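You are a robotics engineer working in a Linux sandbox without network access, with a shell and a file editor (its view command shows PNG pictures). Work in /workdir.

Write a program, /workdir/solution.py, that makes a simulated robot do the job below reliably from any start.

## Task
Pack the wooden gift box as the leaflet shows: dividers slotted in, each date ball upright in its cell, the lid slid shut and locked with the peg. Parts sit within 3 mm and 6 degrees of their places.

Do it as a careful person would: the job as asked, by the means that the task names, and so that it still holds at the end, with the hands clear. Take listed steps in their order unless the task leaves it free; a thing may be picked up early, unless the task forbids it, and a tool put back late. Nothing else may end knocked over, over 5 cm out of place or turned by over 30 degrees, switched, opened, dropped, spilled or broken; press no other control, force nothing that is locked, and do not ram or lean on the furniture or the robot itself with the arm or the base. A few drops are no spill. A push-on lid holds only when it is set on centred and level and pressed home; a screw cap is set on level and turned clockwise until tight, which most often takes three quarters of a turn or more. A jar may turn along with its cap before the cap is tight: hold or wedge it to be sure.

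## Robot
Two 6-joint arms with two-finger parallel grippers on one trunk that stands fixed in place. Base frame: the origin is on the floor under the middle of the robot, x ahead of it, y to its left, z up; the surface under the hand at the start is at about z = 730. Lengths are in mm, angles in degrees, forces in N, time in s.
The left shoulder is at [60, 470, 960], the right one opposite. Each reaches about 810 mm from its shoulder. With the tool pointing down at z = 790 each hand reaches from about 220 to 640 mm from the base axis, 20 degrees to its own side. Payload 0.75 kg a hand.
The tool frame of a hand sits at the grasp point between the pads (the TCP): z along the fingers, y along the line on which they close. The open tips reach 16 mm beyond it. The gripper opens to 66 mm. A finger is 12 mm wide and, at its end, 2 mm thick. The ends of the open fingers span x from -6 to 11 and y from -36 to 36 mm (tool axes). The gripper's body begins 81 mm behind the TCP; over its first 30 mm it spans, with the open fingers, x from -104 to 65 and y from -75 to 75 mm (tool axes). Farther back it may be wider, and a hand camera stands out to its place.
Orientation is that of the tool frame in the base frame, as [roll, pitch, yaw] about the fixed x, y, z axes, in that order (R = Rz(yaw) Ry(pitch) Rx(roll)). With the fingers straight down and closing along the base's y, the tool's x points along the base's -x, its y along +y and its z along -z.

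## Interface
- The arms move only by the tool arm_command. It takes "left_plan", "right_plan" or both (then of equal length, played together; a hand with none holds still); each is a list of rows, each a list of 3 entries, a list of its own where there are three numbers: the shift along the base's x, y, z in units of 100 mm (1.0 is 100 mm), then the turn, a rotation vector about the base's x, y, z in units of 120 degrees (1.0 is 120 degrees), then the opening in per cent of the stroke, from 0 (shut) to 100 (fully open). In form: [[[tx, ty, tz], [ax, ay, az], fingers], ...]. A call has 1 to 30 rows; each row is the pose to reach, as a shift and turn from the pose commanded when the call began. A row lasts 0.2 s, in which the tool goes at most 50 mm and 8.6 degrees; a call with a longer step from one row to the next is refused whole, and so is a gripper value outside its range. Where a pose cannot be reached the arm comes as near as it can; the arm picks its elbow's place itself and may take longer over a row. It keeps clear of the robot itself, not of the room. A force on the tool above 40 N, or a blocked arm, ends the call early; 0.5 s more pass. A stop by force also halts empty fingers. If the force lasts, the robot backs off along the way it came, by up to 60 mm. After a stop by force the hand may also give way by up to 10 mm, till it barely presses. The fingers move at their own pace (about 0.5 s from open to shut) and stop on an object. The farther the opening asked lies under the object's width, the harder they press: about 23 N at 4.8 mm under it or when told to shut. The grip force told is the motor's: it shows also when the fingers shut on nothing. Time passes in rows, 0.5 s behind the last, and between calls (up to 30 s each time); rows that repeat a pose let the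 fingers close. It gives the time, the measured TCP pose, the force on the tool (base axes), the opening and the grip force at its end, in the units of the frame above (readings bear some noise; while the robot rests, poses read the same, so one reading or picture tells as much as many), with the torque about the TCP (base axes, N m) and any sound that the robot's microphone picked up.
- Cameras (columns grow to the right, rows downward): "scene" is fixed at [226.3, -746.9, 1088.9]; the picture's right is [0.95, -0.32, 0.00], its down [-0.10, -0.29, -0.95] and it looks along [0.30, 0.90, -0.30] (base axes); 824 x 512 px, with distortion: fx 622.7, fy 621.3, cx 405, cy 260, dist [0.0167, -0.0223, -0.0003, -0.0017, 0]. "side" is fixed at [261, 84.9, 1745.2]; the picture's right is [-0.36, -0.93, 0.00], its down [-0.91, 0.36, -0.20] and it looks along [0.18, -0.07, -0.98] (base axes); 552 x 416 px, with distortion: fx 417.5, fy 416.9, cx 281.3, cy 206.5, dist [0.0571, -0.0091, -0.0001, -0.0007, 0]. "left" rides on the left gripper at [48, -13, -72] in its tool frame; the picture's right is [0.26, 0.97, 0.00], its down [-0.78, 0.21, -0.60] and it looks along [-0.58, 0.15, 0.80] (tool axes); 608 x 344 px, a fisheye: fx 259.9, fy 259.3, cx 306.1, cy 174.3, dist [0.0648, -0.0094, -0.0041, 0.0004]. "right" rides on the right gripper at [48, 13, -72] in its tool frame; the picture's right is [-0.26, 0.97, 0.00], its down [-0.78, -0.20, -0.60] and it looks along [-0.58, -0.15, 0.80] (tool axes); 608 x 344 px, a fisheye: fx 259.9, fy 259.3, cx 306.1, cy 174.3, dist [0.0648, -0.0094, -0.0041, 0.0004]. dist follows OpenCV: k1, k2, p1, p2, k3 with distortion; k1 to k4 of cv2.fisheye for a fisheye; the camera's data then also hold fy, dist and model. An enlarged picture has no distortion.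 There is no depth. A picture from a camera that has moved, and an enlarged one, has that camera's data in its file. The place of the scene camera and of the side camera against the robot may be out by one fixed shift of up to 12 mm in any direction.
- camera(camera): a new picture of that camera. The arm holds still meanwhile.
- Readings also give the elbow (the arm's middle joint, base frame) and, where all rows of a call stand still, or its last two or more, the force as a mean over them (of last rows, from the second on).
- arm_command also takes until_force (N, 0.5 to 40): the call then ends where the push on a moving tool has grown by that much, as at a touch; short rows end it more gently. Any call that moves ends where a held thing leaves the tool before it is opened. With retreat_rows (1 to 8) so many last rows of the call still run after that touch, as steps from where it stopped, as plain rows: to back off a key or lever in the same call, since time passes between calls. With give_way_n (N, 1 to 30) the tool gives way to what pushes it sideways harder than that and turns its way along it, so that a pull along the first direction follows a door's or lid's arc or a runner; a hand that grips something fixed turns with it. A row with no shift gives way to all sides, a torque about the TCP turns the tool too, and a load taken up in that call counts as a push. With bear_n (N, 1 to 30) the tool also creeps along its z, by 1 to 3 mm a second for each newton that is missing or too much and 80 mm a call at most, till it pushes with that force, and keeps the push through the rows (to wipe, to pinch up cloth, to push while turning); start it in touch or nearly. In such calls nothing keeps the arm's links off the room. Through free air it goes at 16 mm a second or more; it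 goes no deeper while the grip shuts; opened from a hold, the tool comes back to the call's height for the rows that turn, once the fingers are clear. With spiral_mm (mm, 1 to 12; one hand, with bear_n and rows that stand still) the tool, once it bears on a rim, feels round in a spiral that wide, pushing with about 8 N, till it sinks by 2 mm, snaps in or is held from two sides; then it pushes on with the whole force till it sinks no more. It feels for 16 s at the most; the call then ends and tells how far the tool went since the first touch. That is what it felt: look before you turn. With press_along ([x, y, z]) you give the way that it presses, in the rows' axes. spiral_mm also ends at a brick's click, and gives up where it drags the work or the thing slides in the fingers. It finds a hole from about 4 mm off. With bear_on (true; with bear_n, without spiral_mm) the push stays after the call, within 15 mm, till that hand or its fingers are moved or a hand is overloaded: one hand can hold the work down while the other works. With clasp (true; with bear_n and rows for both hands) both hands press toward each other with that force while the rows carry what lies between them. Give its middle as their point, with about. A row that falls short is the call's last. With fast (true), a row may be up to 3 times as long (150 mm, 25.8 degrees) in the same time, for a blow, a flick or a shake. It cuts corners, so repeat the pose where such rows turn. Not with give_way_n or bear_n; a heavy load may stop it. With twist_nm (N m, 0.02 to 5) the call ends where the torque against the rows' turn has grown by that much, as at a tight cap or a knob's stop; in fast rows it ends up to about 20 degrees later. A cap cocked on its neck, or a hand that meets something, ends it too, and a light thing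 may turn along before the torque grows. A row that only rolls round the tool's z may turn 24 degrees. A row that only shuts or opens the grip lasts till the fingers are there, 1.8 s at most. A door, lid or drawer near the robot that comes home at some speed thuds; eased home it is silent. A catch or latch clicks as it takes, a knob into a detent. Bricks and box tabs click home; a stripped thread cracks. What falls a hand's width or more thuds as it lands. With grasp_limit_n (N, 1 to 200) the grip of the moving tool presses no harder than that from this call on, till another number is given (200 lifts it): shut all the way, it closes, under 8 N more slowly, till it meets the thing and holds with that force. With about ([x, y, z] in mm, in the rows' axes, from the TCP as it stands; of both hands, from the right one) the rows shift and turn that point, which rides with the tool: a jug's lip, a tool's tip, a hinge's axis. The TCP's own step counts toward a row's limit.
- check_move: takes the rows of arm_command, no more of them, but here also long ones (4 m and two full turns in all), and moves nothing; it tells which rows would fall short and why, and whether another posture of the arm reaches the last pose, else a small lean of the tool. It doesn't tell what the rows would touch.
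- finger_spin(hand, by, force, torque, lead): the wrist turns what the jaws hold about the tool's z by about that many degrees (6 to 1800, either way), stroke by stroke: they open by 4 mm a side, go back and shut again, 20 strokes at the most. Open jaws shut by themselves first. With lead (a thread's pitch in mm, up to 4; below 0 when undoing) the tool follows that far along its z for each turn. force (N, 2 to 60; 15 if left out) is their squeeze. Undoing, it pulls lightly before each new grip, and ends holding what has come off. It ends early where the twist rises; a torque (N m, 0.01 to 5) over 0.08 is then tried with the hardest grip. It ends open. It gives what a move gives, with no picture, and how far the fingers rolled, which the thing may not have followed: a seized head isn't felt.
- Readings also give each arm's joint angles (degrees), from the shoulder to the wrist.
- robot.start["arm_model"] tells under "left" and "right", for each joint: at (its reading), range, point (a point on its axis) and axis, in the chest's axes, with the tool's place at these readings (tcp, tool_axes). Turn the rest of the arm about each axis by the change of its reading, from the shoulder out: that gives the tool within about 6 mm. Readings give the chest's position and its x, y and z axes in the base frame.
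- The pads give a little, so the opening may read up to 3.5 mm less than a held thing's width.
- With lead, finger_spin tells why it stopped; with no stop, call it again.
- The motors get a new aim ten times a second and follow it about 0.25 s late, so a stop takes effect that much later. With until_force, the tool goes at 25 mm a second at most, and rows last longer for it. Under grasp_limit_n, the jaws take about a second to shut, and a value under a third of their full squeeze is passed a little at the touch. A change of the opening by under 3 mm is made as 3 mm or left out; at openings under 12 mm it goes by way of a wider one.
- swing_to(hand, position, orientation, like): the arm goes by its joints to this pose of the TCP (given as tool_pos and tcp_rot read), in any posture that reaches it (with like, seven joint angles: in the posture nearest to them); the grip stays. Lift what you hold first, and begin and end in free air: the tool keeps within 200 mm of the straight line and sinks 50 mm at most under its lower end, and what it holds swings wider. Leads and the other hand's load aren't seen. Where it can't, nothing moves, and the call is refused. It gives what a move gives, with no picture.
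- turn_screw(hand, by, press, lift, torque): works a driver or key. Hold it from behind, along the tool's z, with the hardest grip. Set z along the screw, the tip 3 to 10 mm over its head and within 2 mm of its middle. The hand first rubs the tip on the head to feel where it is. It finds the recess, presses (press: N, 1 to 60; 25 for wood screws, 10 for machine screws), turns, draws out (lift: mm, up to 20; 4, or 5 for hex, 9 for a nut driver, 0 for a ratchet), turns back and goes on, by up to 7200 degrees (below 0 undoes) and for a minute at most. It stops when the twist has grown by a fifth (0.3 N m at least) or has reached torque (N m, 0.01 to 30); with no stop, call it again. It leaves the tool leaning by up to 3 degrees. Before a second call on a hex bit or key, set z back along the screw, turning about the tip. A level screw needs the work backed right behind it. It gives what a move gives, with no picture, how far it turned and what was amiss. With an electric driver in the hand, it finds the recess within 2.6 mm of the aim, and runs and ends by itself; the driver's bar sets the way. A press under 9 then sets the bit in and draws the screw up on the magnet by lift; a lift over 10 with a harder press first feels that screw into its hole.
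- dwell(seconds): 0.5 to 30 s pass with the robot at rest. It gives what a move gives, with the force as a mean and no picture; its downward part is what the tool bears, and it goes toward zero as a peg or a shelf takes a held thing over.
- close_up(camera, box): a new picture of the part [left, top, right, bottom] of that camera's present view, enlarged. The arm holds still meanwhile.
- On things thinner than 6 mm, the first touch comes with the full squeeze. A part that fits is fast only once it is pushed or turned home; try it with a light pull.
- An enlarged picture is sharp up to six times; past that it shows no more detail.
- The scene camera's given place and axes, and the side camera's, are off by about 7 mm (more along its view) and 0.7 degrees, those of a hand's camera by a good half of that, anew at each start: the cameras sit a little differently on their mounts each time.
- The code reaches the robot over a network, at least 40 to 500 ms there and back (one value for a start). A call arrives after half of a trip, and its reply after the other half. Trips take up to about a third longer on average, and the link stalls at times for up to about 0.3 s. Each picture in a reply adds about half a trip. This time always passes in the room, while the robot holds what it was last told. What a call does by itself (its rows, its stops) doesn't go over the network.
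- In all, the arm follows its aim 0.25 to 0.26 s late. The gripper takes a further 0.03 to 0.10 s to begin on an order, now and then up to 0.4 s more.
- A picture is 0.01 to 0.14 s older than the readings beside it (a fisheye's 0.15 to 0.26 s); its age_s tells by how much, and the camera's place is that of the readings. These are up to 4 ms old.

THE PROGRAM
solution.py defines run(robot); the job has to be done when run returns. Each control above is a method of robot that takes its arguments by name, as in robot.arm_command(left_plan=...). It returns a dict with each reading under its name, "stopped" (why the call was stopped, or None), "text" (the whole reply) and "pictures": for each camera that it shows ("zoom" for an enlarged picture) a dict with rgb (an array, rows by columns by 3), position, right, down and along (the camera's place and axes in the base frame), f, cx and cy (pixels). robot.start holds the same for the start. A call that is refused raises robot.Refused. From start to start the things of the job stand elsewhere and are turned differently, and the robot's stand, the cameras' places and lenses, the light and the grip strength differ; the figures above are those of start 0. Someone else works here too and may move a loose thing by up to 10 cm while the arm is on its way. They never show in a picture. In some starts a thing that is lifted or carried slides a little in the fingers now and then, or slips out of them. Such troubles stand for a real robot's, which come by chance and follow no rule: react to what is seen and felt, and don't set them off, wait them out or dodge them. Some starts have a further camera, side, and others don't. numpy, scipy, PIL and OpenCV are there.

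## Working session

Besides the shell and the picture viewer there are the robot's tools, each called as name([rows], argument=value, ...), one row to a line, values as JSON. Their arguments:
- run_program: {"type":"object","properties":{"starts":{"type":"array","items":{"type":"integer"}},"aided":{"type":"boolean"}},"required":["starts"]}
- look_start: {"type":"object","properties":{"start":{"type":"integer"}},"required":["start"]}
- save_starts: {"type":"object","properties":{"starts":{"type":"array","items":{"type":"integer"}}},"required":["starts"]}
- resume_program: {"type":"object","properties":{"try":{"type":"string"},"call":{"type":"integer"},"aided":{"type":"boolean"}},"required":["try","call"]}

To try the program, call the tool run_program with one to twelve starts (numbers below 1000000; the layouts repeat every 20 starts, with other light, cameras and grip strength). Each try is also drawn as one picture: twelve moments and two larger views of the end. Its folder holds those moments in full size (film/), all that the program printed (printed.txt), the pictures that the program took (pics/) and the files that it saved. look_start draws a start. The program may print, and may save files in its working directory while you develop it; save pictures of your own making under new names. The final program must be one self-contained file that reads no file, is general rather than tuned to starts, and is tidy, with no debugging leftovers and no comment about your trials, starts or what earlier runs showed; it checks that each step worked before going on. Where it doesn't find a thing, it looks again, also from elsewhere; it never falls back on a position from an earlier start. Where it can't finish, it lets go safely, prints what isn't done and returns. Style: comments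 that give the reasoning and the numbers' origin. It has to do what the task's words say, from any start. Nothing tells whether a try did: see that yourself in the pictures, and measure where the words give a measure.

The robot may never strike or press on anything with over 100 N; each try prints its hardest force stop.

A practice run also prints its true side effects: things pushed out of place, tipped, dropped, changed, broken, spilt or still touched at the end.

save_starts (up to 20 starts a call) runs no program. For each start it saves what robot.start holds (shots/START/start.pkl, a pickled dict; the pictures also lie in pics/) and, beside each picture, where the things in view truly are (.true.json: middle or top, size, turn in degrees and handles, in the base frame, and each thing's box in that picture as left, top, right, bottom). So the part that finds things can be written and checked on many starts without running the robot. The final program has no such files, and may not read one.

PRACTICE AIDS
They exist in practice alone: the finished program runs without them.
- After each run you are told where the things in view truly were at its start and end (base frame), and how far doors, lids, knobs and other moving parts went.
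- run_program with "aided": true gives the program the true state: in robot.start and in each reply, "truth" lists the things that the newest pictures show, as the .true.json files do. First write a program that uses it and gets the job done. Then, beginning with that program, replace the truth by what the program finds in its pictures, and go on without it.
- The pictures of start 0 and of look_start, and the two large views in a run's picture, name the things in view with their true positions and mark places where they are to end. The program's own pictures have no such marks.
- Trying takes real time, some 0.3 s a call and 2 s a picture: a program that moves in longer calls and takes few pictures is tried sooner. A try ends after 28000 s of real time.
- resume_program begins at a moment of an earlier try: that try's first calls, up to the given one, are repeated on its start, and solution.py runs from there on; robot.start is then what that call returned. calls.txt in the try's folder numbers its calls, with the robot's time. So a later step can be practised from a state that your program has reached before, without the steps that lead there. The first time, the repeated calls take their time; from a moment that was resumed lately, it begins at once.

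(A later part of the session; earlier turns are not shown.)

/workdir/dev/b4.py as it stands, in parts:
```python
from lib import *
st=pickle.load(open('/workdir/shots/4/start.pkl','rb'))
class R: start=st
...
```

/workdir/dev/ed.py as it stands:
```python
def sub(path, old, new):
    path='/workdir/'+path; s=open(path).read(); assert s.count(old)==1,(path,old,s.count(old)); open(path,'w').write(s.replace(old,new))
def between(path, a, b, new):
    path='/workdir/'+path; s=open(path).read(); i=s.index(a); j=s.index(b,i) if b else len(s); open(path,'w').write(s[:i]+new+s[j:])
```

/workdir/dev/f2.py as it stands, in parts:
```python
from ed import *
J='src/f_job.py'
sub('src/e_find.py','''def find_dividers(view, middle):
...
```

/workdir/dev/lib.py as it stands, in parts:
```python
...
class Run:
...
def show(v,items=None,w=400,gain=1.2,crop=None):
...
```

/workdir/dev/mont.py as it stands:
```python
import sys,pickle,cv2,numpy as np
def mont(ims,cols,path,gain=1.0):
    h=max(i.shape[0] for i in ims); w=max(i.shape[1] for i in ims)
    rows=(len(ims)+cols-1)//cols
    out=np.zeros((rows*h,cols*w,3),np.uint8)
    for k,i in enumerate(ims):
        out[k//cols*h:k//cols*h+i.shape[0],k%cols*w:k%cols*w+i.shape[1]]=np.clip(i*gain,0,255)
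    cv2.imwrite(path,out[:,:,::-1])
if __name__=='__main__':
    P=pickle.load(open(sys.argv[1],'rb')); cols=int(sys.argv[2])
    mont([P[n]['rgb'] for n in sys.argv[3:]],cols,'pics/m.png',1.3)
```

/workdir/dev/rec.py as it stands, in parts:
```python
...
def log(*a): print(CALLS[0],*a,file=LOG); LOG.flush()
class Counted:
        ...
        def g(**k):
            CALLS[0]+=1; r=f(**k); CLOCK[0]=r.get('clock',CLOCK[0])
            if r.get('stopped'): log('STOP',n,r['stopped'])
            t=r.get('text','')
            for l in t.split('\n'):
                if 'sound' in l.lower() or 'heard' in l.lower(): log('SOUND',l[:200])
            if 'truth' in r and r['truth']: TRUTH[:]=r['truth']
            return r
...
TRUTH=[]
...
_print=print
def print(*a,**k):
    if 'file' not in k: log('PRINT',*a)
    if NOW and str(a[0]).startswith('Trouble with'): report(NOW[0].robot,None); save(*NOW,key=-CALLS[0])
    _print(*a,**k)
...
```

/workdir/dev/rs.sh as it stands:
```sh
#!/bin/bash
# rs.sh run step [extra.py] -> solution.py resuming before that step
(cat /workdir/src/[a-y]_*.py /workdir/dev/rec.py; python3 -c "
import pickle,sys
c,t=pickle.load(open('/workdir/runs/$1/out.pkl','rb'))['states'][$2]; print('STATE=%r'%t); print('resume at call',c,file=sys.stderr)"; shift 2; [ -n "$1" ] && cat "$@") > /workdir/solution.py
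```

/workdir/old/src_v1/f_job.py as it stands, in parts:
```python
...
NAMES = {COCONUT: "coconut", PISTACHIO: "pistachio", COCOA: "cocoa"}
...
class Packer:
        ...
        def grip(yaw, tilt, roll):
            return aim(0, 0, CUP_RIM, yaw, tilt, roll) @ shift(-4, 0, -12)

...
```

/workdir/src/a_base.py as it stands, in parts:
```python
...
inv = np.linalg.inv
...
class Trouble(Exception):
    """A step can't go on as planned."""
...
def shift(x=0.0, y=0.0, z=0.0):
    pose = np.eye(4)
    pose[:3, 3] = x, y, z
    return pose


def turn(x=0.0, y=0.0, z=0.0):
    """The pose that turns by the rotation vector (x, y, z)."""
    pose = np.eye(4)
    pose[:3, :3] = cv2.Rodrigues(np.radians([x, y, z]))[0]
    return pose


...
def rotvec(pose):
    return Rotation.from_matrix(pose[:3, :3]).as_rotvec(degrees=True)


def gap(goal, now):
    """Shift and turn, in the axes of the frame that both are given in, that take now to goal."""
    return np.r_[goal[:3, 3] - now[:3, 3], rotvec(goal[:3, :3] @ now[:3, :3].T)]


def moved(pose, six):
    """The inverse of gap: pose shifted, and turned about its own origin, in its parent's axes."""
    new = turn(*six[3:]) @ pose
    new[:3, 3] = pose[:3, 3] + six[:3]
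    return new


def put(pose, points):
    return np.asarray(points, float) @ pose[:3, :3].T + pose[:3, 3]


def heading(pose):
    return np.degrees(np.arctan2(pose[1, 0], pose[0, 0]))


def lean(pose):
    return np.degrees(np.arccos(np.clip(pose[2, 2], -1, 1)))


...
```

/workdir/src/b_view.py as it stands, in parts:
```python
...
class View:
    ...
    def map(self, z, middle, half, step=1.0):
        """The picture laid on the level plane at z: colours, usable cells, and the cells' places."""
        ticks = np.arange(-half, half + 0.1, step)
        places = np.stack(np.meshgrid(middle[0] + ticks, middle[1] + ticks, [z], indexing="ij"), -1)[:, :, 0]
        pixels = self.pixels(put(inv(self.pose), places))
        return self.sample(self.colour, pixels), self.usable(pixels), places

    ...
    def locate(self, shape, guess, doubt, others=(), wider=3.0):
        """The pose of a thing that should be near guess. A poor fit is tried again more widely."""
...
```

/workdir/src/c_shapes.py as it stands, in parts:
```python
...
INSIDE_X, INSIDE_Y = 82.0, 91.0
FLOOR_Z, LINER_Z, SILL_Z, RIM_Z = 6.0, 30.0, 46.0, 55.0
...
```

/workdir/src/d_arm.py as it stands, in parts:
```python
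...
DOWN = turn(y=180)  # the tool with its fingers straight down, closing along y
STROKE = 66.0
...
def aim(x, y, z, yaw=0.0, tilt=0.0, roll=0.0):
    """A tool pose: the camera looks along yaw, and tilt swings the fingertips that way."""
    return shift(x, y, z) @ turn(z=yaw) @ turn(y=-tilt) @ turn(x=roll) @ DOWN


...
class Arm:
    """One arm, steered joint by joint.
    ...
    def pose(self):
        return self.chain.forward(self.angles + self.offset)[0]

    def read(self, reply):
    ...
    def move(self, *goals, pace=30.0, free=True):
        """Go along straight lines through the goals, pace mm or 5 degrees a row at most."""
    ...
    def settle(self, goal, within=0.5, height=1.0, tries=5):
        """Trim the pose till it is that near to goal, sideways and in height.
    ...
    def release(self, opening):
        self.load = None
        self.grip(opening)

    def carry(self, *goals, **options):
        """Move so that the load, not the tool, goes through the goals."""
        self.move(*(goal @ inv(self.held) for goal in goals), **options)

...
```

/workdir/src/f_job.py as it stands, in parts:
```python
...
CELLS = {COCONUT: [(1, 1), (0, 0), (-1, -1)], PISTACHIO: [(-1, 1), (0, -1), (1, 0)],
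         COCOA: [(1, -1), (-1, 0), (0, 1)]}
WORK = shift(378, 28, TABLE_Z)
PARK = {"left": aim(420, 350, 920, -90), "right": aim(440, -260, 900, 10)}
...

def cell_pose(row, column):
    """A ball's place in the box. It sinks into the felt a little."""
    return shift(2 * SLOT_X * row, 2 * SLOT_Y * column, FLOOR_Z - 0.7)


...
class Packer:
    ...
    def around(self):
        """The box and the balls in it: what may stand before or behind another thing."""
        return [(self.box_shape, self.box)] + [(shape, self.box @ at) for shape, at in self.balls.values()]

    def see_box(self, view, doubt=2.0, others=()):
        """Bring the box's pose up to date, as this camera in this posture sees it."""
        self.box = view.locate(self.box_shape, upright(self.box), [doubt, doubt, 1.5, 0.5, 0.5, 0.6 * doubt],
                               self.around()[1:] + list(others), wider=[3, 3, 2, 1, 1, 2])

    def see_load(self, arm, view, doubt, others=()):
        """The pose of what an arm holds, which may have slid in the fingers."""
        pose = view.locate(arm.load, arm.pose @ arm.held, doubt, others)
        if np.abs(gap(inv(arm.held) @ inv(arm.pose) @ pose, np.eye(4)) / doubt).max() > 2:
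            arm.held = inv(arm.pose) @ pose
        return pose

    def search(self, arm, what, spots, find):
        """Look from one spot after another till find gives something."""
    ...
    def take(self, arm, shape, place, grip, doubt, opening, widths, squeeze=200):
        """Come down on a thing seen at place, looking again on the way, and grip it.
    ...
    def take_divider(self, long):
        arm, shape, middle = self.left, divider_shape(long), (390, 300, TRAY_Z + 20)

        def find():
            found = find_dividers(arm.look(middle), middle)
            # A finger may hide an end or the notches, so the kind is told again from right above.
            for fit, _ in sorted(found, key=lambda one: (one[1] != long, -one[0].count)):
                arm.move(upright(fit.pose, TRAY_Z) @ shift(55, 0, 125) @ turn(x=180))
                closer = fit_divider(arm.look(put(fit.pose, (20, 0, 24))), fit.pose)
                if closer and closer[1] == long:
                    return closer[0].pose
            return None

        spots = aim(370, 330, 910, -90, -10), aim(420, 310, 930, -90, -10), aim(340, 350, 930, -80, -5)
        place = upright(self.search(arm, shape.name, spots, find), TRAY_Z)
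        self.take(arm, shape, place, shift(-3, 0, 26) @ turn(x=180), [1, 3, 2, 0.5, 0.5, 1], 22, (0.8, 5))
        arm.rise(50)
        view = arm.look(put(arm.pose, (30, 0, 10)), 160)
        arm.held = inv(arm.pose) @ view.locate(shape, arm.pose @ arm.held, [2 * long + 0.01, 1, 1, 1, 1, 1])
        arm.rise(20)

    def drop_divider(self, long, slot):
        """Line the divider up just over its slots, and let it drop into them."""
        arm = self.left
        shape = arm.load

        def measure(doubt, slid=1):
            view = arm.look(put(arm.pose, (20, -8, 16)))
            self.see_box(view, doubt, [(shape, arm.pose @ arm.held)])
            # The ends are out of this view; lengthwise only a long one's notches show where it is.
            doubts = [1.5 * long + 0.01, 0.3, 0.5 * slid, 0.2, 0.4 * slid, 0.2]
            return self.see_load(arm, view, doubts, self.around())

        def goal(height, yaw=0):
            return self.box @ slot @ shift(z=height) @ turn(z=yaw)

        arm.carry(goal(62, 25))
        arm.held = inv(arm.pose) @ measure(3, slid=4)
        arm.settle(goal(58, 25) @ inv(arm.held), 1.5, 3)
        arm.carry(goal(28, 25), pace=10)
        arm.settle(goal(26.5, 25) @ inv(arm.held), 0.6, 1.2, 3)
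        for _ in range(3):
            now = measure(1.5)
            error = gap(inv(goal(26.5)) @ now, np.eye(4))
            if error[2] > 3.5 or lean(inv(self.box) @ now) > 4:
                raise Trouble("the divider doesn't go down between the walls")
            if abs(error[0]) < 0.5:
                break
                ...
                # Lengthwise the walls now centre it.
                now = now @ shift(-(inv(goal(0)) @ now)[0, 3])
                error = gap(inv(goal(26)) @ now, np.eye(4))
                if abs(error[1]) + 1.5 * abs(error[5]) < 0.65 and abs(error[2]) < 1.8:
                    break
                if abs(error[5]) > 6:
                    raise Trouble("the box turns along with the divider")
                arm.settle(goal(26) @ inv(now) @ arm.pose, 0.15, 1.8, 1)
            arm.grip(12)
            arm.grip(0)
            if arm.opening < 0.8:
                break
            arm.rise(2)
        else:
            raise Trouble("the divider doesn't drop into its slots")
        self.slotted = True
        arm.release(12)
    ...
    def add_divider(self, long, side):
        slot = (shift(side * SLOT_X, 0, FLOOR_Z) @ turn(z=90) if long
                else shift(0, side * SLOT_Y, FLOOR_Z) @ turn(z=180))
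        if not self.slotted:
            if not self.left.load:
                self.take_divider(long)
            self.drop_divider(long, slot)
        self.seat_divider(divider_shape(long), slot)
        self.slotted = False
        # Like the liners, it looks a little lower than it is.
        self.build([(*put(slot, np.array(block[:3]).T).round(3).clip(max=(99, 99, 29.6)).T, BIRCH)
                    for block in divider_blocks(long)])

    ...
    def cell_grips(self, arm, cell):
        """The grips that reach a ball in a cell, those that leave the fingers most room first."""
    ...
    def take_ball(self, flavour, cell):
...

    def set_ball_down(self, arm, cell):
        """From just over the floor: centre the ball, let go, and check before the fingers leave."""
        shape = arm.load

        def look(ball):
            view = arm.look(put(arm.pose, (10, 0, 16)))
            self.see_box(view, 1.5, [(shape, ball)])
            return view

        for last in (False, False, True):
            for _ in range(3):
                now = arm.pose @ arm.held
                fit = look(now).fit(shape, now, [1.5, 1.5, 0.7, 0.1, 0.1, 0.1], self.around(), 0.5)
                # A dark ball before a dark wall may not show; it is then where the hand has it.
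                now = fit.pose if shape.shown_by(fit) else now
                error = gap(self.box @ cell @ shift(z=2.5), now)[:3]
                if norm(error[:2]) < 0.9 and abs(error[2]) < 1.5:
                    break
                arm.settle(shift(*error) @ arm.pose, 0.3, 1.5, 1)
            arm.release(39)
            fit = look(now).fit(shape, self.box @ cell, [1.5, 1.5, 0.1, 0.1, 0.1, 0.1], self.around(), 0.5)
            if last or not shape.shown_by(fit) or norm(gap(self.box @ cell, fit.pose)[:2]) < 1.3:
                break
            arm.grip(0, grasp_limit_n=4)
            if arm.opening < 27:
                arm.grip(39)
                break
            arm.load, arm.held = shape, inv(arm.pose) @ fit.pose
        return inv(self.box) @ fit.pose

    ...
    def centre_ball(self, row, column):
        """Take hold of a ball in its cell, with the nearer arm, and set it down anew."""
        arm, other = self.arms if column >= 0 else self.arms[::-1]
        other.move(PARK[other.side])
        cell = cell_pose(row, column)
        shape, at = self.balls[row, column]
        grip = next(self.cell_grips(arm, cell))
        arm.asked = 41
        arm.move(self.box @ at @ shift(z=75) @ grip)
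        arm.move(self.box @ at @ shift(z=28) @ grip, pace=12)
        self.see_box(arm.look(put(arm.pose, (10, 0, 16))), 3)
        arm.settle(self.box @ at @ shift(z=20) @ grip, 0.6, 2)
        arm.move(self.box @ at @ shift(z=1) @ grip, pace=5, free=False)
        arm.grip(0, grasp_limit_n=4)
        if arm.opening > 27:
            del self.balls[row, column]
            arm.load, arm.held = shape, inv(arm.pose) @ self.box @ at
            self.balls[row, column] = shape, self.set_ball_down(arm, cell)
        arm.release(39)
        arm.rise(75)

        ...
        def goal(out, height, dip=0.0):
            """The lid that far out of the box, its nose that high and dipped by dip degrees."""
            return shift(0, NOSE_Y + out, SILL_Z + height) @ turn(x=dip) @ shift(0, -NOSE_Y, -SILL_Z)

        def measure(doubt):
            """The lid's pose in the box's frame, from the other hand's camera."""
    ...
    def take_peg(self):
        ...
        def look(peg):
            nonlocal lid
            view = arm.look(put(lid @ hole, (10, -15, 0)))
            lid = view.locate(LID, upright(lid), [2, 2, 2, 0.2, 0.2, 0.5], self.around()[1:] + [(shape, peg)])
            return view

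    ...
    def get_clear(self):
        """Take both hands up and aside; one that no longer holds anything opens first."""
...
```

View /workdir/pics/m.png

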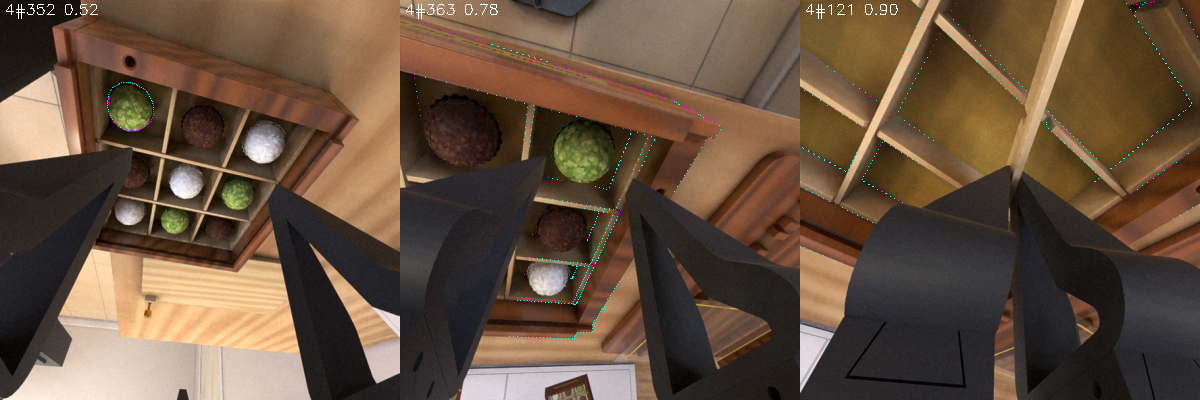

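```bash
cd /workdir && awk '$1>=411 && $1<=436' runs/024_start4/log.txt | grep -v " box " | cut -c1-135; cat > dev/b5.py <<'E'
from lib import *
st=pickle.load(open('/workdir/shots/4/start.pkl','rb'))
class R: start=st
P=Packer(R); P.box=WORK
def clear(grip,cell,half,off=(0,0)):
    backs = np.arange(0, 46, 1.5)
    fingers = np.array([(x, side * (half + 0.45 * b), 16 - b) for b in backs for side in (-1, 1) for x in (-0.8 - 0.42 * b, 9.1 + 0.22 * b)])
    points = put(shift(*off,3) @ grip, fingers); x, y, z = put(cell, points).T
    aside = np.c_[25 - abs(points[:, 0]), 28 - abs(points[:, 1]), INSIDE_X - abs(x), INSIDE_Y + y, INSIDE_Y - y]
    above = z[:, None] - [LINER_Z, LINER_Z, RIM_Z, RIM_Z, SILL_Z]
    return (np.hypot(aside.clip(0), above.clip(0)) + np.maximum(aside, above).clip(None, 0)).min(0)
for arm in P.arms:
  for r in (-1,0,1):
    for c in ((0,1) if arm.sign>0 else (-1,0,1)):
        cell=cell_pose(r,c); g=next(P.cell_grips(arm,cell)); e=Rotation.from_matrix((g@DOWN)[:3,:3]).as_euler('ZYX',degrees=True)
        print(arm.side,r,c,e.round(),clear(g,cell,18.8).round(1),'%.1f'%clear(g,cell,22.5).min())
E
cd dev; python3 b5.py
```

```text
411 grip left 26 -> 25.7 0.1
412   move l move<rise [296.   27.5 845.7] by 60.0 miss [-0.6  0.9 -1.6] F [ 3.6 -6.3 -0.8]
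413   move l move<drag_box [378. 158. 890.] by 160.5 miss [ 1.   1.7 -0.7] F [ 3.  -2.3 -2.1]
415 grip left 66.0 -> 66.0 0.0
416 grip right 66.0 -> 66.0 0.0
419   move r move<search [ 450. -215.  895.] by 48.0 miss [-3.4  2.1  0.2] F [ 1.7  1.7 -1.7]
420 #283 find_round<find pistachio_ball 0.86 93 [ 0.9 -1.3  1.4  0.  -0.  -0. ] @ [ 435.4 -175.8  741.4]
420 #284 find_round<find pistachio_ball 0.79 60 [ 4.8  3.5  0.5 -0.  -0.  -0. ] @ [ 502.3 -156.   740.5]
421   move r move<take [ 438.5 -173.3  813.4] by 91.2 miss [-2.2  1.6  0.4] F [-0.4 -0.8 -0.9]
422 #285 take<take_ball pistachio_ball 0.70 59 [-0.8 -0.5 -0.8  0.  -0.  -0. ] @ [ 434.5 -175.5  740.7]
423   move r move<take [ 437.6 -173.   767.7] by 46.2 miss [2.6 0.3 0.4] F [ 4.2  2.1 -2.3]
424   move r settle<take [ 437.7 -173.   768.1] by 2.6 miss [0.1 1.7 0.2] F [ 0.3 -0.1 -2.9]
425   move r settle<take [ 437.7 -173.   768.3] by 1.7 miss [ 0.4 -1.7  0.2] F [-3.4 -3.2 -1.8]
426   move r settle<take [ 437.7 -173.   768.5] by 1.8 miss [-0.7  1.5  0.2] F [-4.2 -3.4 -2.5]
427   move r move<settle [ 437.6 -173.   767.7] by 1.9 miss [ 0.  -0.4 -0.8] F [-0.7  0.  -3.6]
428 #286 take<take_ball pistachio_ball 0.72 57 [ 0.4 -0.  -0.5 -0.  -0.  -0. ] @ [ 434.7 -175.8  740.1]
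429 grip right 0 -> 32.7 3.3
430   move r move<rise [ 437.6 -173.8  824.6] by 58.0 miss [-0.1  0.3 -0.1] F [ 0.5 -0.1 -3.1]
431 #287 take_ball<add_ball pistachio_ball 0.55 28 [ 0.3  0.4 -0.4  0.   0.  -0. ] @ [ 435.1 -175.4  797.5]
431 #288 take_ball<add_ball pistachio_ball 0.61 31 [ 0.2  0.7 -0.8  0.   0.  -0. ] @ [ 435.3 -175.2  797.2]
432   move r move<carry [376.9 -29.6 824.1] by 156.2 miss [-1.2  1.2 -0.7] F [ 5.8  7.9 -0.5]
433   move r move<carry [376.8 -29.7 802.1] by 21.3 miss [-0.3  0.5  1. ] F [ 5.7  8.4 -1. ]
434 #290 add_ball<<module> pistachio_ball 0.63 24 [-0.2  0.1 -0.1  0.   0.   0. ] @ [376.2 -32.4 776.1]
435   move r move<carry [376.8 -31.2 774.1] by 29.0 miss [ 1.1 -0.5  0.2] F [ 5.   7.4 -1.9]
436   move r settle<add_ball [376.8 -31.2 774.4] by 1.2 miss [ 0.5 -1.1 -0.5] F [-1.1 -0.5 -1.7]
left -1 0 [ 0. -0.  0.] [14.5  4.  15.7 52.8 55.1] 0.8
left -1 1 [-0. -0.  5.] [ 13.6   2.5  14.9 107.7   4. ] -0.5
left 0 0 [ 0. -0.  0.] [14.5  4.  59.  52.8 55.1] 0.8
left 0 1 [-0. -0.  5.] [ 13.6   2.5  58.6 107.7   4. ] -0.5
left 1 0 [ 0. -0.  0.] [14.5  4.   8.5 52.8 55.1] 0.8
left 1 1 [-0. -0.  5.] [ 13.6   2.5   7.2 107.7   4. ] -0.5
right -1 -1 [40. 10.  0.] [  0.8   1.5   1.5   1.2 101.4] -1.0
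right -1 0 [ 0. -0.  0.] [14.5  4.  15.7 52.8 55.1] 0.8
right -1 1 [ 20. -10.   5.] [  8.1   0.4   0.5 102.8   2.9] -1.7
right 0 -1 [90. -0.  0.] [  1.5  17.3  43.9  18.6 127.6] -1.6
right 0 0 [  0. -10.   0.] [14.7  3.4 60.4 52.3 54.1] 0.1
right 0 1 [ 40. -20.  -0.] [  0.7   1.2  35.4 102.    4.9] -0.6
right 1 -1 [-40. -20.   0.] [  0.7   1.2   2.1   1.9 102.6] -0.6
right 1 0 [-10. -20.   5.] [ 7.   2.8 17.4 48.9 52.9] -0.4
right 1 1 [ 50. -30.   5.] [-0.7 -0.5 -0.2 98.4 13.3] -2.6
```

```bash
cd /workdir && awk '/STEP 10/{c=1} /STEP 11/{c=0} c' runs/024_start4/log.txt | tail -n +14 | cut -c1-140 | sed 's/set_ball_down/sbd/; s/pistachio_ball/p/' | head -50
```

```text
361   move r move<carry [334.   90.6 803.9] by 24.2 miss [-0.7 -1.1 -1.6] F [ -6.5 -14.4  -0.1]
362 #250 add_ball<<module> box 0.81 706 [-2.2  0.   0.3 -0.4 -0.3 -0.3] @ [375.7  26.  730.1]
362 #251 add_ball<<module> p 0.67 24 [ 0.3  0.2 -0.3 -0.   0.  -0. ] @ [332.3  90.4 772.5]
363   move r move<carry [332.1  91.  776.4] by 26.0 miss [ 2.  -0.5  0.3] F [ -4.8 -13.2   0.8]
364   move r settle<add_ball [332.1  91.  776.5] by 2.1 miss [ 0.1  0.  -1.4] F [ 0.7  0.9 -0.3]
365   move r move<carry [332.2  90.9 766.9] by 8.3 miss [ 1.4 -1.6 -1.4] F [ -4.2 -10.2  -1.2]
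366 #252 look<sbd box 0.92 533 [ 0.1  0.1 -0.1 -0.2 -0.3  0.1] @ [375.8  26.1 730. ]
366 #253 sbd<add_ball p 0.46 11 [ 0.6 -0.4 -0.   0.   0.  -0. ] @ [333.2  89.7 735.7]
367   move r settle<sbd [331.6  91.4 765.9] by 2.9 miss [ 2.6 -0.7 -0.5] F [ 4.8 13.1  1.1]
368 #254 look<sbd box 0.90 521 [ 0.2 -0.2 -0.1 -0.1 -0.2  0. ] @ [376.   25.9 729.9]
368 #255 sbd<add_ball p 0.58 14 [ 1.1 -0.5  0.1  0.   0.  -0. ] @ [334.6  91.1 735.7]
369   move r move<settle [331.1  91.2 767. ] by 3.6 miss [ 3.1 -1.1 -2.3] F [ 8.7 18.8  0.6]
370 #256 look<sbd box 0.91 520 [-0.1  0.4 -0.  -0.1 -0.2  0.1] @ [375.9  26.3 729.9]
370 #257 sbd<add_ball p 0.48 12 [ 1.  -0.2  0.   0.   0.  -0. ] @ [334.5  90.8 735.1]
371   move r move<settle [330.9  91.1 767.1] by 4.1 miss [ 2.1 -2.6 -2.3] F [-0.9 -7.  -1.2]
372 grip right 39 -> 38.9 0.0
373 #258 look<sbd box 0.86 559 [ 0.3 -2.1 -0.9 -0.1 -0.3  1. ] @ [376.   24.1 729. ]
373 #259 sbd<add_ball p 0.68 21 [ 3.3  0.2  0.  -0.   0.  -0. ] @ [333.6  88.7 733.9]
374 grip right 0 -> 32.0 4.1
375 #260 look<sbd box 0.88 515 [-1.2 -0.6  0.8  0.1 -0.1 -0. ] @ [374.7  23.7 729.8]
375 #261 sbd<add_ball p 0.52 13 [-1.3  1.9 -0.2 -0.  -0.  -0. ] @ [332.5  90.8 733.6]
376   move r move<settle [327.5  87.9 770. ] by 5.7 miss [ 1.1 -1.5 -2.9] F [-0.4 -2.2 -0.8]
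377 #262 look<sbd box 0.88 514 [-0.8 -0.2  0.   0.1 -0.1  0.4] @ [373.9  23.6 729.8]
377 #263 sbd<add_ball p 0.72 18 [-0.7  2.2 -0.3 -0.  -0.   0. ] @ [330.5  87.1 734.6]
378   move r move<settle [325.8  87.5 770.1] by 4.2 miss [ 0.8 -2.  -1.9] F [ 2.6  2.1 -1.5]
379 #264 look<sbd box 0.87 509 [-0.6 -0.  -0.2  0.1 -0.1  0.3] @ [373.3  23.6 729.6]
379 #265 sbd<add_ball p 0.72 18 [-0.8  2.2 -0.3 -0.  -0.   0. ] @ [328.4  86.  735.7]
380   move r settle<sbd [325.   87.4 768.6] by 2.5 miss [ 1.4 -1.4  0.1] F [-0.4 -5.1 -0.8]
381 grip right 39 -> 38.9 0.1
382 #266 look<sbd box 0.88 590 [-0.3  0.5 -0.1  0.  -0.2  0.1] @ [373.   24.2 729.5]
382 #267 sbd<add_ball p 0.74 23 [ 0.2 -1.8  0.   0.   0.  -0. ] @ [326.5  86.5 734.7]
383 grip right 0 -> 31.0 3.2
384 #268 look<sbd box 0.89 528 [-0.1 -0.1  0.   0.1 -0.2  0.1] @ [372.9  24.1 729.6]
384 #269 sbd<add_ball p 0.57 13 [-1.   3.4 -0.1 -0.  -0.   0. ] @ [325.8  90.  734.6]
385   move r move<settle [325.2  87.1 773.3] by 3.2 miss [-0.6  1.  -2.6] F [10.3 21.2 -2.9]
386 #270 look<sbd box 0.87 517 [-0.1  0.1  0.   0.1 -0.1  0. ] @ [372.9  24.2 729.6]
386 #271 sbd<add_ball p 0.57 13 [-0.9  3.2 -0.1 -0.  -0.   0. ] @ [325.7  89.2 734.7]
387   move r move<settle [325.   87.2 773.4] by 2.9 miss [-2.3  0.2  0. ] F [ 1.1  0.2 -2. ]
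388 #272 look<sbd box 0.86 511 [-0.3 -0.5  0.   0.1 -0.1  0.1] @ [372.5  23.8 729.6]
388 #273 sbd<add_ball p 0.48 11 [-0.9  2.9 -0.1 -0.  -0.   0. ] @ [323.7  88.1 737.4]
389   move r settle<sbd [324.8  87.  773.5] by 2.1 miss [-2.   0.6 -0.1] F [ 6.7 12.4 -2.5]
390 grip right 39 -> 38.9 0.1
391 #274 look<sbd box 0.88 604 [-0.1  0.2 -0.   0.  -0.1  0. ] @ [372.4  24.  729.6]
391 #275 sbd<add_ball p 0.61 22 [-2.4  0.8 -0.  -0.  -0.  -0. ] @ [323.3  89.1 734.8]
392   move r move<rise [323.6  87.3 848.4] by 75.0 miss [-2.8  0.9 -2.5] F [-1.7 -2.4 -3.1]
392 BALLS {(1, 1): [-0.2, 0.8], (0, 0): [-0.1, 0.2], (-1, -1): [0.9, 0.2], (-1, 1): [-2.4, 0.8]}
```

```bash
cd /workdir && cat > dev/b6.py <<'E'
import sys,glob,re
for d in sorted(glob.glob('/workdir/runs/%s_*'%sys.argv[1])):
    L=open(d+'/log.txt').read().split('\n'); out=[]
    for i,l in enumerate(L):
        if re.search(r'move l move<(drop|add)_divider',l):
            m=[x for x in L[i+1:i+3] if ' box ' in x][-1]; v=re.search(r'\[(.*?)\]',m).group(1).split()
            before=[x for x in L[:i] if 'divider 0.' in x or 'divider 1.' in x][-1]; bb=[x for x in L[:i] if ' box ' in x][-1]
            z=float(before.split()[-1][:-1])-float(bb.split()[-1][:-1])
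            out.append('%s %s,%s,%s z%.1f'%(before.split()[3][0],v[0],v[1],v[5],z))
    print(d[-7:],' | '.join(out))
E
python3 dev/b6.py 024; python3 dev/b6.py 023 | grep -v "start13\|start10\|start4"; sed -n 170,186p runs/024_start13/log.txt | cut -c1-140
```

```text
start10 l 0.2,0.6,0. z33.5 | l 0.1,0.,-0. z33.0 | s -0.4,1.,-0.8 z31.4 | s -0.1,0.6,0. z33.7
123 grip left 0 -> 2.2 32.9
124   move l move<rise [369.2 299.  815. ] by 50.0 miss [-0.9  0.4 -0.1] F [ 2.  -2.4 -0.5]
125 #85 take_divider<add_divider short_divider 0.95 42 [ 0.  -0.3  0.1  0.5 -0.1  0. ] @ [368.2 302.9 789.4]
126   move l move<rise [368.3 299.4 835. ] by 20.0 miss [-2.3  1.5 -1.4] F [-4.1  2.3 -2.7]
127   move l move<carry [379.5   2.3 823.3] by 299.0 miss [-1.   1.7  0.2] F [ 2.1 -2.8  1.8]
128 #86 measure<drop_divider box 0.91 231 [-1.  -0.2  0.   0.2 -0.   0.1] @ [375.4  30.3 729.8]
128 #87 measure<drop_divider short_divider 0.96 46 [-0.   0.1  0.5  0.1 -0.3  0. ] @ [375.4   2.5 798.4]
129   move l move<settle [378.7   2.  818.8] by 5.1 miss [-1.4  1.  -2.1] F [-5.7  6.5  0.3]
130   move l settle<drop_divider [378.7   2.  816.8] by 1.7 miss [1.6 0.1 0.2] F [ 2.2 -2.   2. ]
131   move l settle<drop_divider [378.7   2.  816.9] by 1.6 miss [-1.  -0.1 -0.8] F [-6.2  9.2 -1.1]
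132   move l move<carry [378.7   2.1 788.8] by 27.3 miss [-1.3  3.4 -3.9] F [-3.9  8.7 -0.7]
133   move l move<settle [378.7   2.1 787.3] by 4.4 miss [ 0.2  1.2 -1. ] F [-3.7  4.9  1.3]
134   move l settle<drop_divider [378.7   2.1 786.4] by 1.2 miss [ 0.6 -1.4  1.5] F [ 5.1 -9.4  1.7]
135   move l settle<drop_divider [378.8   2.1 787.9] by 1.5 miss [ 1.6 -1.   3.6] F [-10.6  17.    1.4]
136 #88 measure<drop_divider box 0.88 126 [ 0.5  0.1  0.3 -0.2 -0.1  0. ] @ [375.8  30.4 730.1]
136 #89 measure<drop_divider short_divider 0.96 44 [0. 0. 0. 0. 0. 0.] @ [377.4  -0.3 766.3]
136 PRINT Trouble with a short divider: the divider doesn't go down between the walls.Traceback (most recent call last):
  File "/workdir/dev/b6.py", line 8, in <module>
    z=float(before.split()[-1][:-1])-float(bb.split()[-1][:-1])
                                     ~~~~~^^^^^^^^^^^^^^^^^^^^^
ValueError: could not convert string to float: ''
Traceback (most recent call last):
  File "/workdir/dev/b6.py", line 8, in <module>
    z=float(before.split()[-1][:-1])-float(bb.split()[-1][:-1])
                                     ~~~~~^^^^^^^^^^^^^^^^^^^^^
ValueError: could not convert string to float: ''
```

```bash
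cd /workdir && sed -i 's/z=float(before.split()\[-1\]\[:-1\])-float(bb.split()\[-1\]\[:-1\])/z=float(before[:-1].split()[-1])-float(bb[:-1].split()[-1])/' dev/b6.py; python3 dev/b6.py 024; python3 dev/b6.py 023 | grep -v "start13\|start10\|start4"
```

```text
start10 l 0.2,0.6,0. z33.5 | l 0.1,0.,-0. z33.0 | s -0.4,1.,-0.8 z31.4 | s -0.1,0.6,0. z33.7
start13 l -0.,-0.1,-0.1 z30.5 | l 0.,0.5,0.1 z32.6 | s 1.6,-0.7,-0.1 z32.2 | s -0.3,0.2,-0.1 z33.3
start14 l 0.3,0.2,0. z31.4 | l 0.6,-0.1,0.1 z32.9 | s 0.,0.3,-0.1 z32.2 | s -0.5,0.6,-0.3 z32.4
start15 l 0.3,0.3,-0. z32.3 | l 0.6,0.,-0.1 z31.8 | s 1.1,-0.2,-0.1 z33.5 | s 1.,0.1,-0.3 z33.2
start16 l 0.1,0.2,-0. z33.2 | l -0.1,0.2,0. z32.2 | s 0.5,0.,-0. z31.0 | s 0.8,0.,-0.2 z33.6
start17 l 0.1,0.1,-0.1 z31.1 | l 0.3,-0.,-0. z32.4 | s 1.3,-0.2,-0.1 z30.5 | s -0.4,0.1,0.1 z32.7
start18 l 0.4,0.5,-0. z32.3 | l 0.3,0.4,-0.1 z33.0 | s 0.2,0.2,0.1 z31.3 | s -0.3,0.4,-0. z32.2
start19 l 0.3,-0.1,-0.1 z33.9 | l 0.3,-0.,-0. z29.2 | s 0.2,0.5,-0.2 z33.5 | s -0.,0.4,-0.2 z31.5
start20 l 0.3,-0.3,-0. z35.3 | l 0.3,0.2,-0.1 z32.7 | s -0.1,0.4,0.1 z32.9 | s -0.3,0.5,0.1 z33.4
_start4 l 0.7,-0.4,-0. z32.4 | l 0.2,0.2,-0.1 z32.0 | s -0.2,-0.2,-0. z32.3 | s -2.6,-1.3,-5.4 z31.7 | s -4.2,3.9,-10.7 z31.8 | s -1.8,-0.7,-4.9 z33.6
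_start1 l 0.3,0.2,0. z32.4 | l -0.6,-0.9,-0. z30.6 | l -0.2,0.6,0.1 z31.0 | l -1.,-0.8,-0.1 z31.8 | s -0.1,0.3,-0. z31.8 | s 0.1,0.4,0.1 z30.7 | s -0.8,0.2,0.1 z32.4 | s 0.4,0.1,-0.1 z31.5
start11 l 0.3,0.2,-0.2 z31.3 | l 0.,-0.2,-0. z30.8 | l -0.1,0.4,0. z32.3 | l -0.3,-0.4,-0.1 z30.8 | s -0.2,1.,-0.1 z35.0 | s 1.3,0.5,0.1 z33.1 | s -0.3,0.2,-0. z32.7 | s 0.8,0.4,-0. z31.7
start12 l 0.4,-0.6,-0.2 z32.9 | l -0.3,-0.7,0.1 z32.7 | l 0.3,-0.1,-0. z31.5 | l -0.4,-0.2,0.1 z31.5 | s 0.4,0.6,-0.5 z29.4 | s 0.5,-0.,-0.1 z33.8 | s 0.1,0.5,0. z32.2 | s 0.2,-0.2,-0.1 z32.4
_start2 l -0.1,0.1,-0.1 z31.1 | l -0.7,-0.6,-0. z32.8 | l 0.2,0.2,0.1 z31.8 | l -0.3,-1.,-0.1 z30.9 | s 0.2,0.4,0. z33.8 | s 0.3,0.1,0.1 z33.1 | s -0.1,0.3,-0. z32.4 | s 0.2,0.3,0. z30.8
_start6 l 0.8,0.8,-0. z31.7 | l -1.5,0.3,0.3 z31.9 | l -0.,-0.2,-0. z33.7 | l -1.7,0.1,-0.1 z32.0 | s -0.,0.5,0. z32.4 | s -1.1,0.7,0.1 z31.0 | s -0.4,0.7,0.1 z32.7 | s -0.5,0.5,-0. z31.7
_start7 l -0.3,0.2,0. z31.7 | l -0.6,-0.2,0.1 z32.7 | l 0.2,-0.3,-0. z31.9 | l -0.9,0.1,0. z32.3 | s 0.4,-0.,-0.1 z30.8 | s -0.1,0.2,0. z31.2 | s 0.4,0.,-0. z32.8 | s -4.1,1.9,-5.2 z33.4 | s 0.1,-0.1,0. z33.9 | s 0.3,0.6,-0. z32.8
_start8 l 0.3,0.7,-0. z33.1 | l -0.,-0.8,-0. z32.5 | l 0.3,0.,0.2 z32.6 | l -0.1,-1.,-0.2 z30.7 | s 3.6,1.9,-6.5 z31.4 | s 0.4,-0.2,-0. z30.9 | s -0.4,0.,-0.1 z31.6 | s 0.3,0.2,-0.1 z32.0
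```

```bash
cd /workdir && cat > dev/b7.py <<'E'
from lib import *
for d in sorted(glob.glob('/workdir/runs/02[2-9]_*')):
    F=pickle.load(open(d+'/out.pkl','rb'))['fits']; out=[]
    for k,f in enumerate(F):
        n=f['shape'][1].get('name',''); g=gap(inv(f['prior'])@f['fit'],np.eye(4))
        if f['share']>0.5 and n!='box' and f['by'].split('<')[0] in('take_ball','add_ball','take_divider','take_peg','take_lid') or (f['by'].startswith('measure<drop') and n!='box' and f['doubt'][2]==2):
            if np.abs(g[:3]).max()>1.8 or np.abs(g[3:]).max()>2: out.append('#%d %s %s %s'%(k,f['by'][:9],n[:5],g.round(1).tolist()))
    if out: print(d[-11:],'; '.join(out))
E
cd dev; python3 b7.py; cd ..; for s in 15 16 20; do grep -B7 -A1 "left the tool" runs/024_start$s/log.txt | grep -v "^--\|PRINT" | cut -c1-130 | tail -5; done; grep -h TRUTHS runs/024_start15/log.txt | head -1 | grep -o "('coconut[^)]*)"; grep -h TRUTHS runs/024_start16/log.txt | head -1 | grep -o "('coconut[^)]*)"; grep -h TRUTHS runs/024_start20/log.txt | sed -n 3p | grep -o "('\(sliding\|wooden\)[^)]*)"
```

```text
/022_start0 #47 take_peg< peg [0.6, 0.6, 1.3, 2.7, -0.1, 0.0]
/023_start1 #348 take_peg< peg [0.1, 0.3, 0.8, 2.1, -0.9, -0.0]
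023_start11 #285 take_ball cocoa [1.9, -0.1, -0.2, -0.0, 0.0, 0.0]
023_start12 #87 take_divi short [-3.0, -0.0, 0.1, -0.0, -0.1, -0.1]
/023_start2 #126 take_divi short [-1.9, -0.4, 0.1, -0.1, -0.0, 0.1]; #367 take_lid< lid [-1.2, 2.8, 2.0, 1.9, 0.3, -0.0]; #393 take_peg< peg [0.6, 0.9, 0.4, 2.2, -0.3, 0.0]
/023_start6 #316 take_lid< lid [0.6, 0.9, -1.8, 0.3, -0.8, 0.8]; #345 take_peg< peg [1.0, 0.3, 0.7, 2.5, -1.1, 0.0]
/023_start7 #102 take_divi short [-2.1, -0.6, 0.2, -0.1, -0.1, -0.0]
/023_start8 #200 take_ball pista [-1.8, 0.6, -0.5, 0.0, 0.0, 0.0]
024_start10 #367 take_peg< peg [-0.3, 0.1, 0.5, 2.3, -1.0, 0.0]
024_start15 #347 take_lid< lid [-0.2, 2.2, -0.8, 0.7, 0.2, 0.1]; #348 take_lid< lid [-2.0, 4.7, 4.3, 3.1, 0.8, -0.5]; #370 take_peg< peg [0.7, 0.7, 0.8, 2.7, -0.8, 0.0]
024_start18 #326 take_lid< lid [0.2, 3.1, -3.4, 3.6, -0.1, -0.1]
024_start19 #407 take_peg< peg [0.5, 0.7, 0.8, 2.6, -0.6, -0.0]
024_start20 #352 take_lid< lid [0.4, 0.5, -2.4, -1.0, -0.2, 0.7]
/024_start4 #130 measure<d short [0.2, -0.5, -2.3, -0.1, -4.3, -0.6]; #179 take_ball cocon [1.8, 1.6, 0.6, -0.0, 0.0, 0.0]
182   move r settle<take [ 415.8 -300.7  768.8] by 2.7 miss [ 0.2 -0.5  0. ] F [-3.2  0.2 -2.2]
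183 #121 take<take_ball coconut_ball 0.62 50 [ 1.2  0.5 -0.9  0.   0.   0. ] @ [ 416.8 -297.2  740.3]
184 grip right 0 -> 32.2 3.5
185 STOP arm_command stopped in row 7 (right hand): the held thing left the tool; the commanded pose is now the measured one
186 TRUTHS [('wooden gift box', [381.0, 39.0, 757.0], -89.0, 0), ('long divider', [408.0, 37.0, 748.0], -89.0, 0), ('short divider
248   move r move<settle [ 436.6 -138.5  770.2] by 1.5 miss [-0.7  0.1  0.9] F [-4.3 -3.5 -0.6]
249 #182 take<take_ball coconut_ball 0.67 49 [-0.   0.4 -2.3  0.  -0.   0. ] @ [ 432.1 -142.2  741.7]
250 grip right 0 -> 31.1 3.2
251 STOP arm_command stopped in row 6 (right hand): the held thing left the tool; the commanded pose is now the measured one
252 TRUTHS [('wooden gift box', [383.0, 30.0, 757.0], -89.0, 0), ('long divider', [410.0, 27.0, 748.0], -89.0, 0), ('short divider
499   move l settle<take [548.  400.6 775.5] by 2.4 miss [-0.3 -0.1 -0.3] F [ 8.9 -1.1 -0.9]
500 #347 take<take_lid lid 0.77 46 [0.  0.3 0.3 0.  0.  0. ] @ [553.6 303.4 708.2]
501 grip left 0 -> 13.3 32.9
502 STOP arm_command stopped in row 6 (left hand): the held thing left the tool; the commanded pose is now the measured one
503 TRUTHS [('wooden gift box', [375.0, 30.0, 757.0], -88.0, 0), ('long divider', [349.0, 27.0, 748.0], -88.0, 0), ('short divider
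('coconut date ball', [426.0, -152.0, 756.0], -90.0, 0)
('coconut date ball', [426.0, -222.0, 756.0], -90.0, 0)
('coconut date ball', [434.0, -296.0, 756.0], -96.0, 0)
('coconut date ball', [442.0, -141.0, 756.0], -91.0, 0)
('coconut date ball', [384.0, 26.0, 752.0], -127.0, 0)
('coconut date ball', [437.0, 87.0, 752.0], -84.0, 0)
('wooden gift box', [375.0, 30.0, 757.0], -88.0, 0)
('sliding window lid', [554.0, 313.0, 757.0], -85.0, 0)
```

```bash
cd /workdir && cat > dev/b8.py <<'E'
from lib import *
R=Run('024_start10'); k=[i for i,f in enumerate(R.fits) if f['by']=='fit_divider<find'][1]; v=R[k]
c,u,p=v.map(752,v.fitted[:2,3],120,0.5); im=np.clip((c-8)*1.3,0,255).astype(np.uint8)[::-1,::-1].copy()
for t in range(-100,101,20): cv2.line(im,(240-2*t,470),(240-2*t,480),(0,255,255)); cv2.line(im,(0,240-2*t),(10,240-2*t),(0,255,255))
mont([show(v,w=481),im],2,'/workdir/pics/m.png'); print(v.fitted[:3,3],heading(v.fitted))
E
cd dev; python3 b8.py
```

```text
[412.03 307.73 739.81] 90.86390312892125
```

View /workdir/pics/m.png

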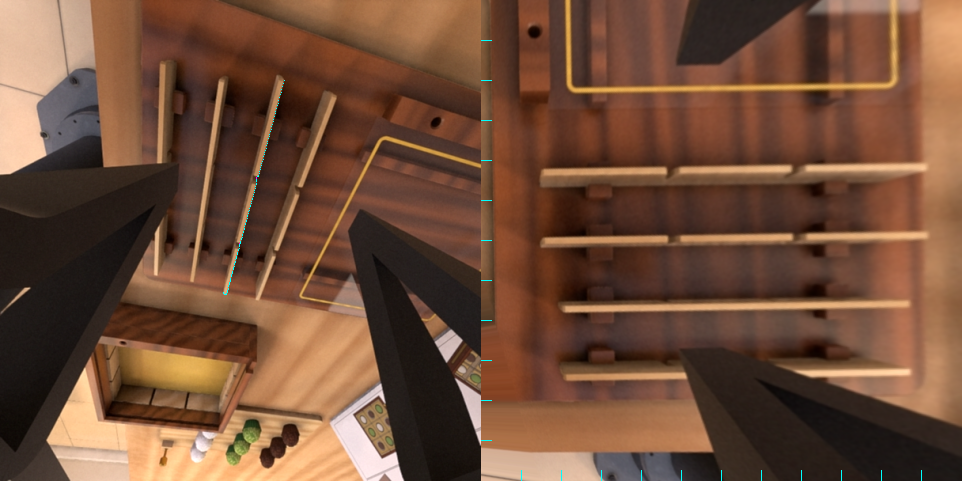

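```bash
cd /workdir/dev && cp -r ../src ../old/src_v3 && cat > f3.py <<'E'
from ed import *
J='src/f_job.py'
sub(J,'''        self.take(arm, shape, place, shift(-3, 0, 26) @ turn(x=180), [1, 3, 2, 0.5, 0.5, 1], 22, (0.8, 5))
        arm.rise(50)
        view = arm.look(put(arm.pose, (30, 0, 10)), 160)
        arm.held = inv(arm.pose) @ view.locate(shape, arm.pose @ arm.held, [2 * long + 0.01, 1, 1, 1, 1, 1])
''','''        self.take(arm, shape, place, divider_grip(long), [3, 3, 2, 0.5, 0.5, 1], 22, (0.8, 5))
        arm.rise(50)
        view = arm.look(put(arm.pose, (30, 0, 10)), 160)
        arm.held = inv(arm.pose) @ view.locate(shape, arm.pose @ arm.held, [2, 1, 1, 1, 1, 1])
''')
sub(J,'''def cell_pose(''','''def divider_grip(long):
    """The tool's pose in a divider's frame, with the fingertips 14 mm down its faces.

    The camera sees a held divider only up to 58 mm from the fingers. A mark has to lie within
    that to tell its place lengthwise: a long one's notch, or a short one's end.
    """
    return shift(-3 if long else 30, 0, 26) @ turn(x=180)


def cell_pose(''')
between(J,'            # The ends are out of this view;','        def goal(height, yaw=0):','''            return self.see_load(arm, view, [1.5, 0.3, 0.5 * slid, 0.2, 0.4 * slid, 0.2], self.around())

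''')
between(J,'        arm.carry(goal(28, 25), pace=10)','            arm.grip(12)','''        arm.carry(goal(30, 25), pace=10)
        arm.settle(goal(28.5, 25) @ inv(arm.held), 0.6, 2, 3)
        for _ in range(5):
            now = measure(1.5)
            error = gap(inv(goal(28.5)) @ now, np.eye(4))
            if abs(error[0]) < 0.6 and abs(error[2]) < 2.5 and lean(inv(self.box) @ now) < 2:
                break
            arm.settle(goal(28.5, 25) @ inv(now) @ arm.pose, 0.3, 2, 2)
        if abs(error[0]) > 2 or error[2] > 6:
            raise Trouble("the divider doesn't go down between the walls")
        arm.move(shift(*now[:3, 3]) @ turn(*rotvec(goal(0))) @ inv(now) @ arm.pose, free=False)
        for _ in range(4):
            for _ in range(7):
                now = measure(1.5)
                error = gap(inv(goal(26)) @ now, np.eye(4))
                if abs(error[1]) + 1.5 * abs(error[5]) < 0.65 and abs(error[2]) < 1.8:
                    break
                if abs(error[5]) > 8:
                    raise Trouble("the box turns along with the divider")
                arm.settle(goal(26) @ inv(now) @ arm.pose, 0.15, 1.8, 1)
''')
sub(J,'def drop_divider(self, long, slot):','def drop_divider(self, slot):')
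sub(J,'self.drop_divider(long, slot)','self.drop_divider(slot)')
sub(J,'''        arm.move(self.box @ at @ shift(z=75) @ grip)
        arm.move(self.box @ at @ shift(z=28) @ grip, pace=12)
        self.see_box(arm.look(put(arm.pose, (10, 0, 16))), 3)
        arm.settle(self.box @ at @ shift(z=20) @ grip, 0.6, 2)
        arm.move(self.box @ at @ shift(z=1) @ grip, pace=5, free=False)
''','''        # Halfway to the ball, and 4 mm high, the open fingers clear both it and the cell's sides.
        over = moved(cell, gap(at, cell) * (0.5, 0.5, 0, 0, 0, 0)) @ shift(z=4)
        arm.move(self.box @ over @ shift(z=70) @ grip)
        arm.move(self.box @ over @ shift(z=24) @ grip, pace=12)
        self.see_box(arm.look(put(arm.pose, (10, 0, 16))), 3)
        arm.settle(self.box @ over @ shift(z=16) @ grip, 0.6, 2)
        arm.move(self.box @ over @ grip, pace=4, free=False)
''')
E
python3 f3.py
cat > snap.py <<'E'
SNAPS=[]
def snap(arm,tag,at=None,size=344):
    v=arm.look(at,size); T=list(TRUTH)
    SNAPS.append(dict(tag=tag,md5=hashlib.md5(np.ascontiguousarray(v.rgb)).hexdigest(),pose=v.pose,tool=arm.pose,opening=arm.opening,truth=T)); pickle.dump(SNAPS,open('snaps.pkl','wb')); return v
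def tell(robot,word,cam='scene'):
    T=robot.camera(camera=cam).get('truth') or []
    _print(CALLS[0],[(t['name'][:5],[int(c) for c in t['centre']],int(t['yaw']),t['tilt']) for t in T if word in t['name']])
E
cat > e10.py <<'E'
def exp(robot,job):
    arm=job.left
    for long,by in ((True,(0,0,0)),(False,(4,0,0)),(True,(-3,0,4)),(False,(0,2,-3))):
        try:
            rise=Arm.rise; Arm.rise=lambda s,b: rise(s,b) if b>30 else None
            job.take_divider(long); Arm.rise=rise
            arm.move(shift(by[0],by[1])@arm.pose@turn(z=by[2])); p=arm.pose
            arm.release(10); arm.asked=STROKE
            arm.move(shift(*(p[:3,3]+(0,55,60)))@aim(0,0,0,-90)); snap(arm,'div'); tell(robot,'divider','left')
            arm.move(aim(370, 330, 910, -90, -10)); snap(arm,'div',(390,300,760))
        except Trouble as e: _print(e); job.get_clear()
    arm.move(PARK['left'])
    arm=job.right
    for fl,cells in CELLS.items():
        for c in cells[:2]:
            job.take_ball(fl,cell_pose(*c)); _print(c,(arm.pose@arm.held)[:3,3],arm.source[:3,3]); arm.release(40); tell(robot,NAMES[fl])
    job.take_peg(); arm.release(22); tell(robot,'peg')
    arm.asked=STROKE; arm.move(aim(370, -300, 890, 10)); snap(arm,'peg')
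E
cat snap.py e10.py > x.py; ./rs.sh 024_start10 2 x.py
```

```text
resume at call 34
```

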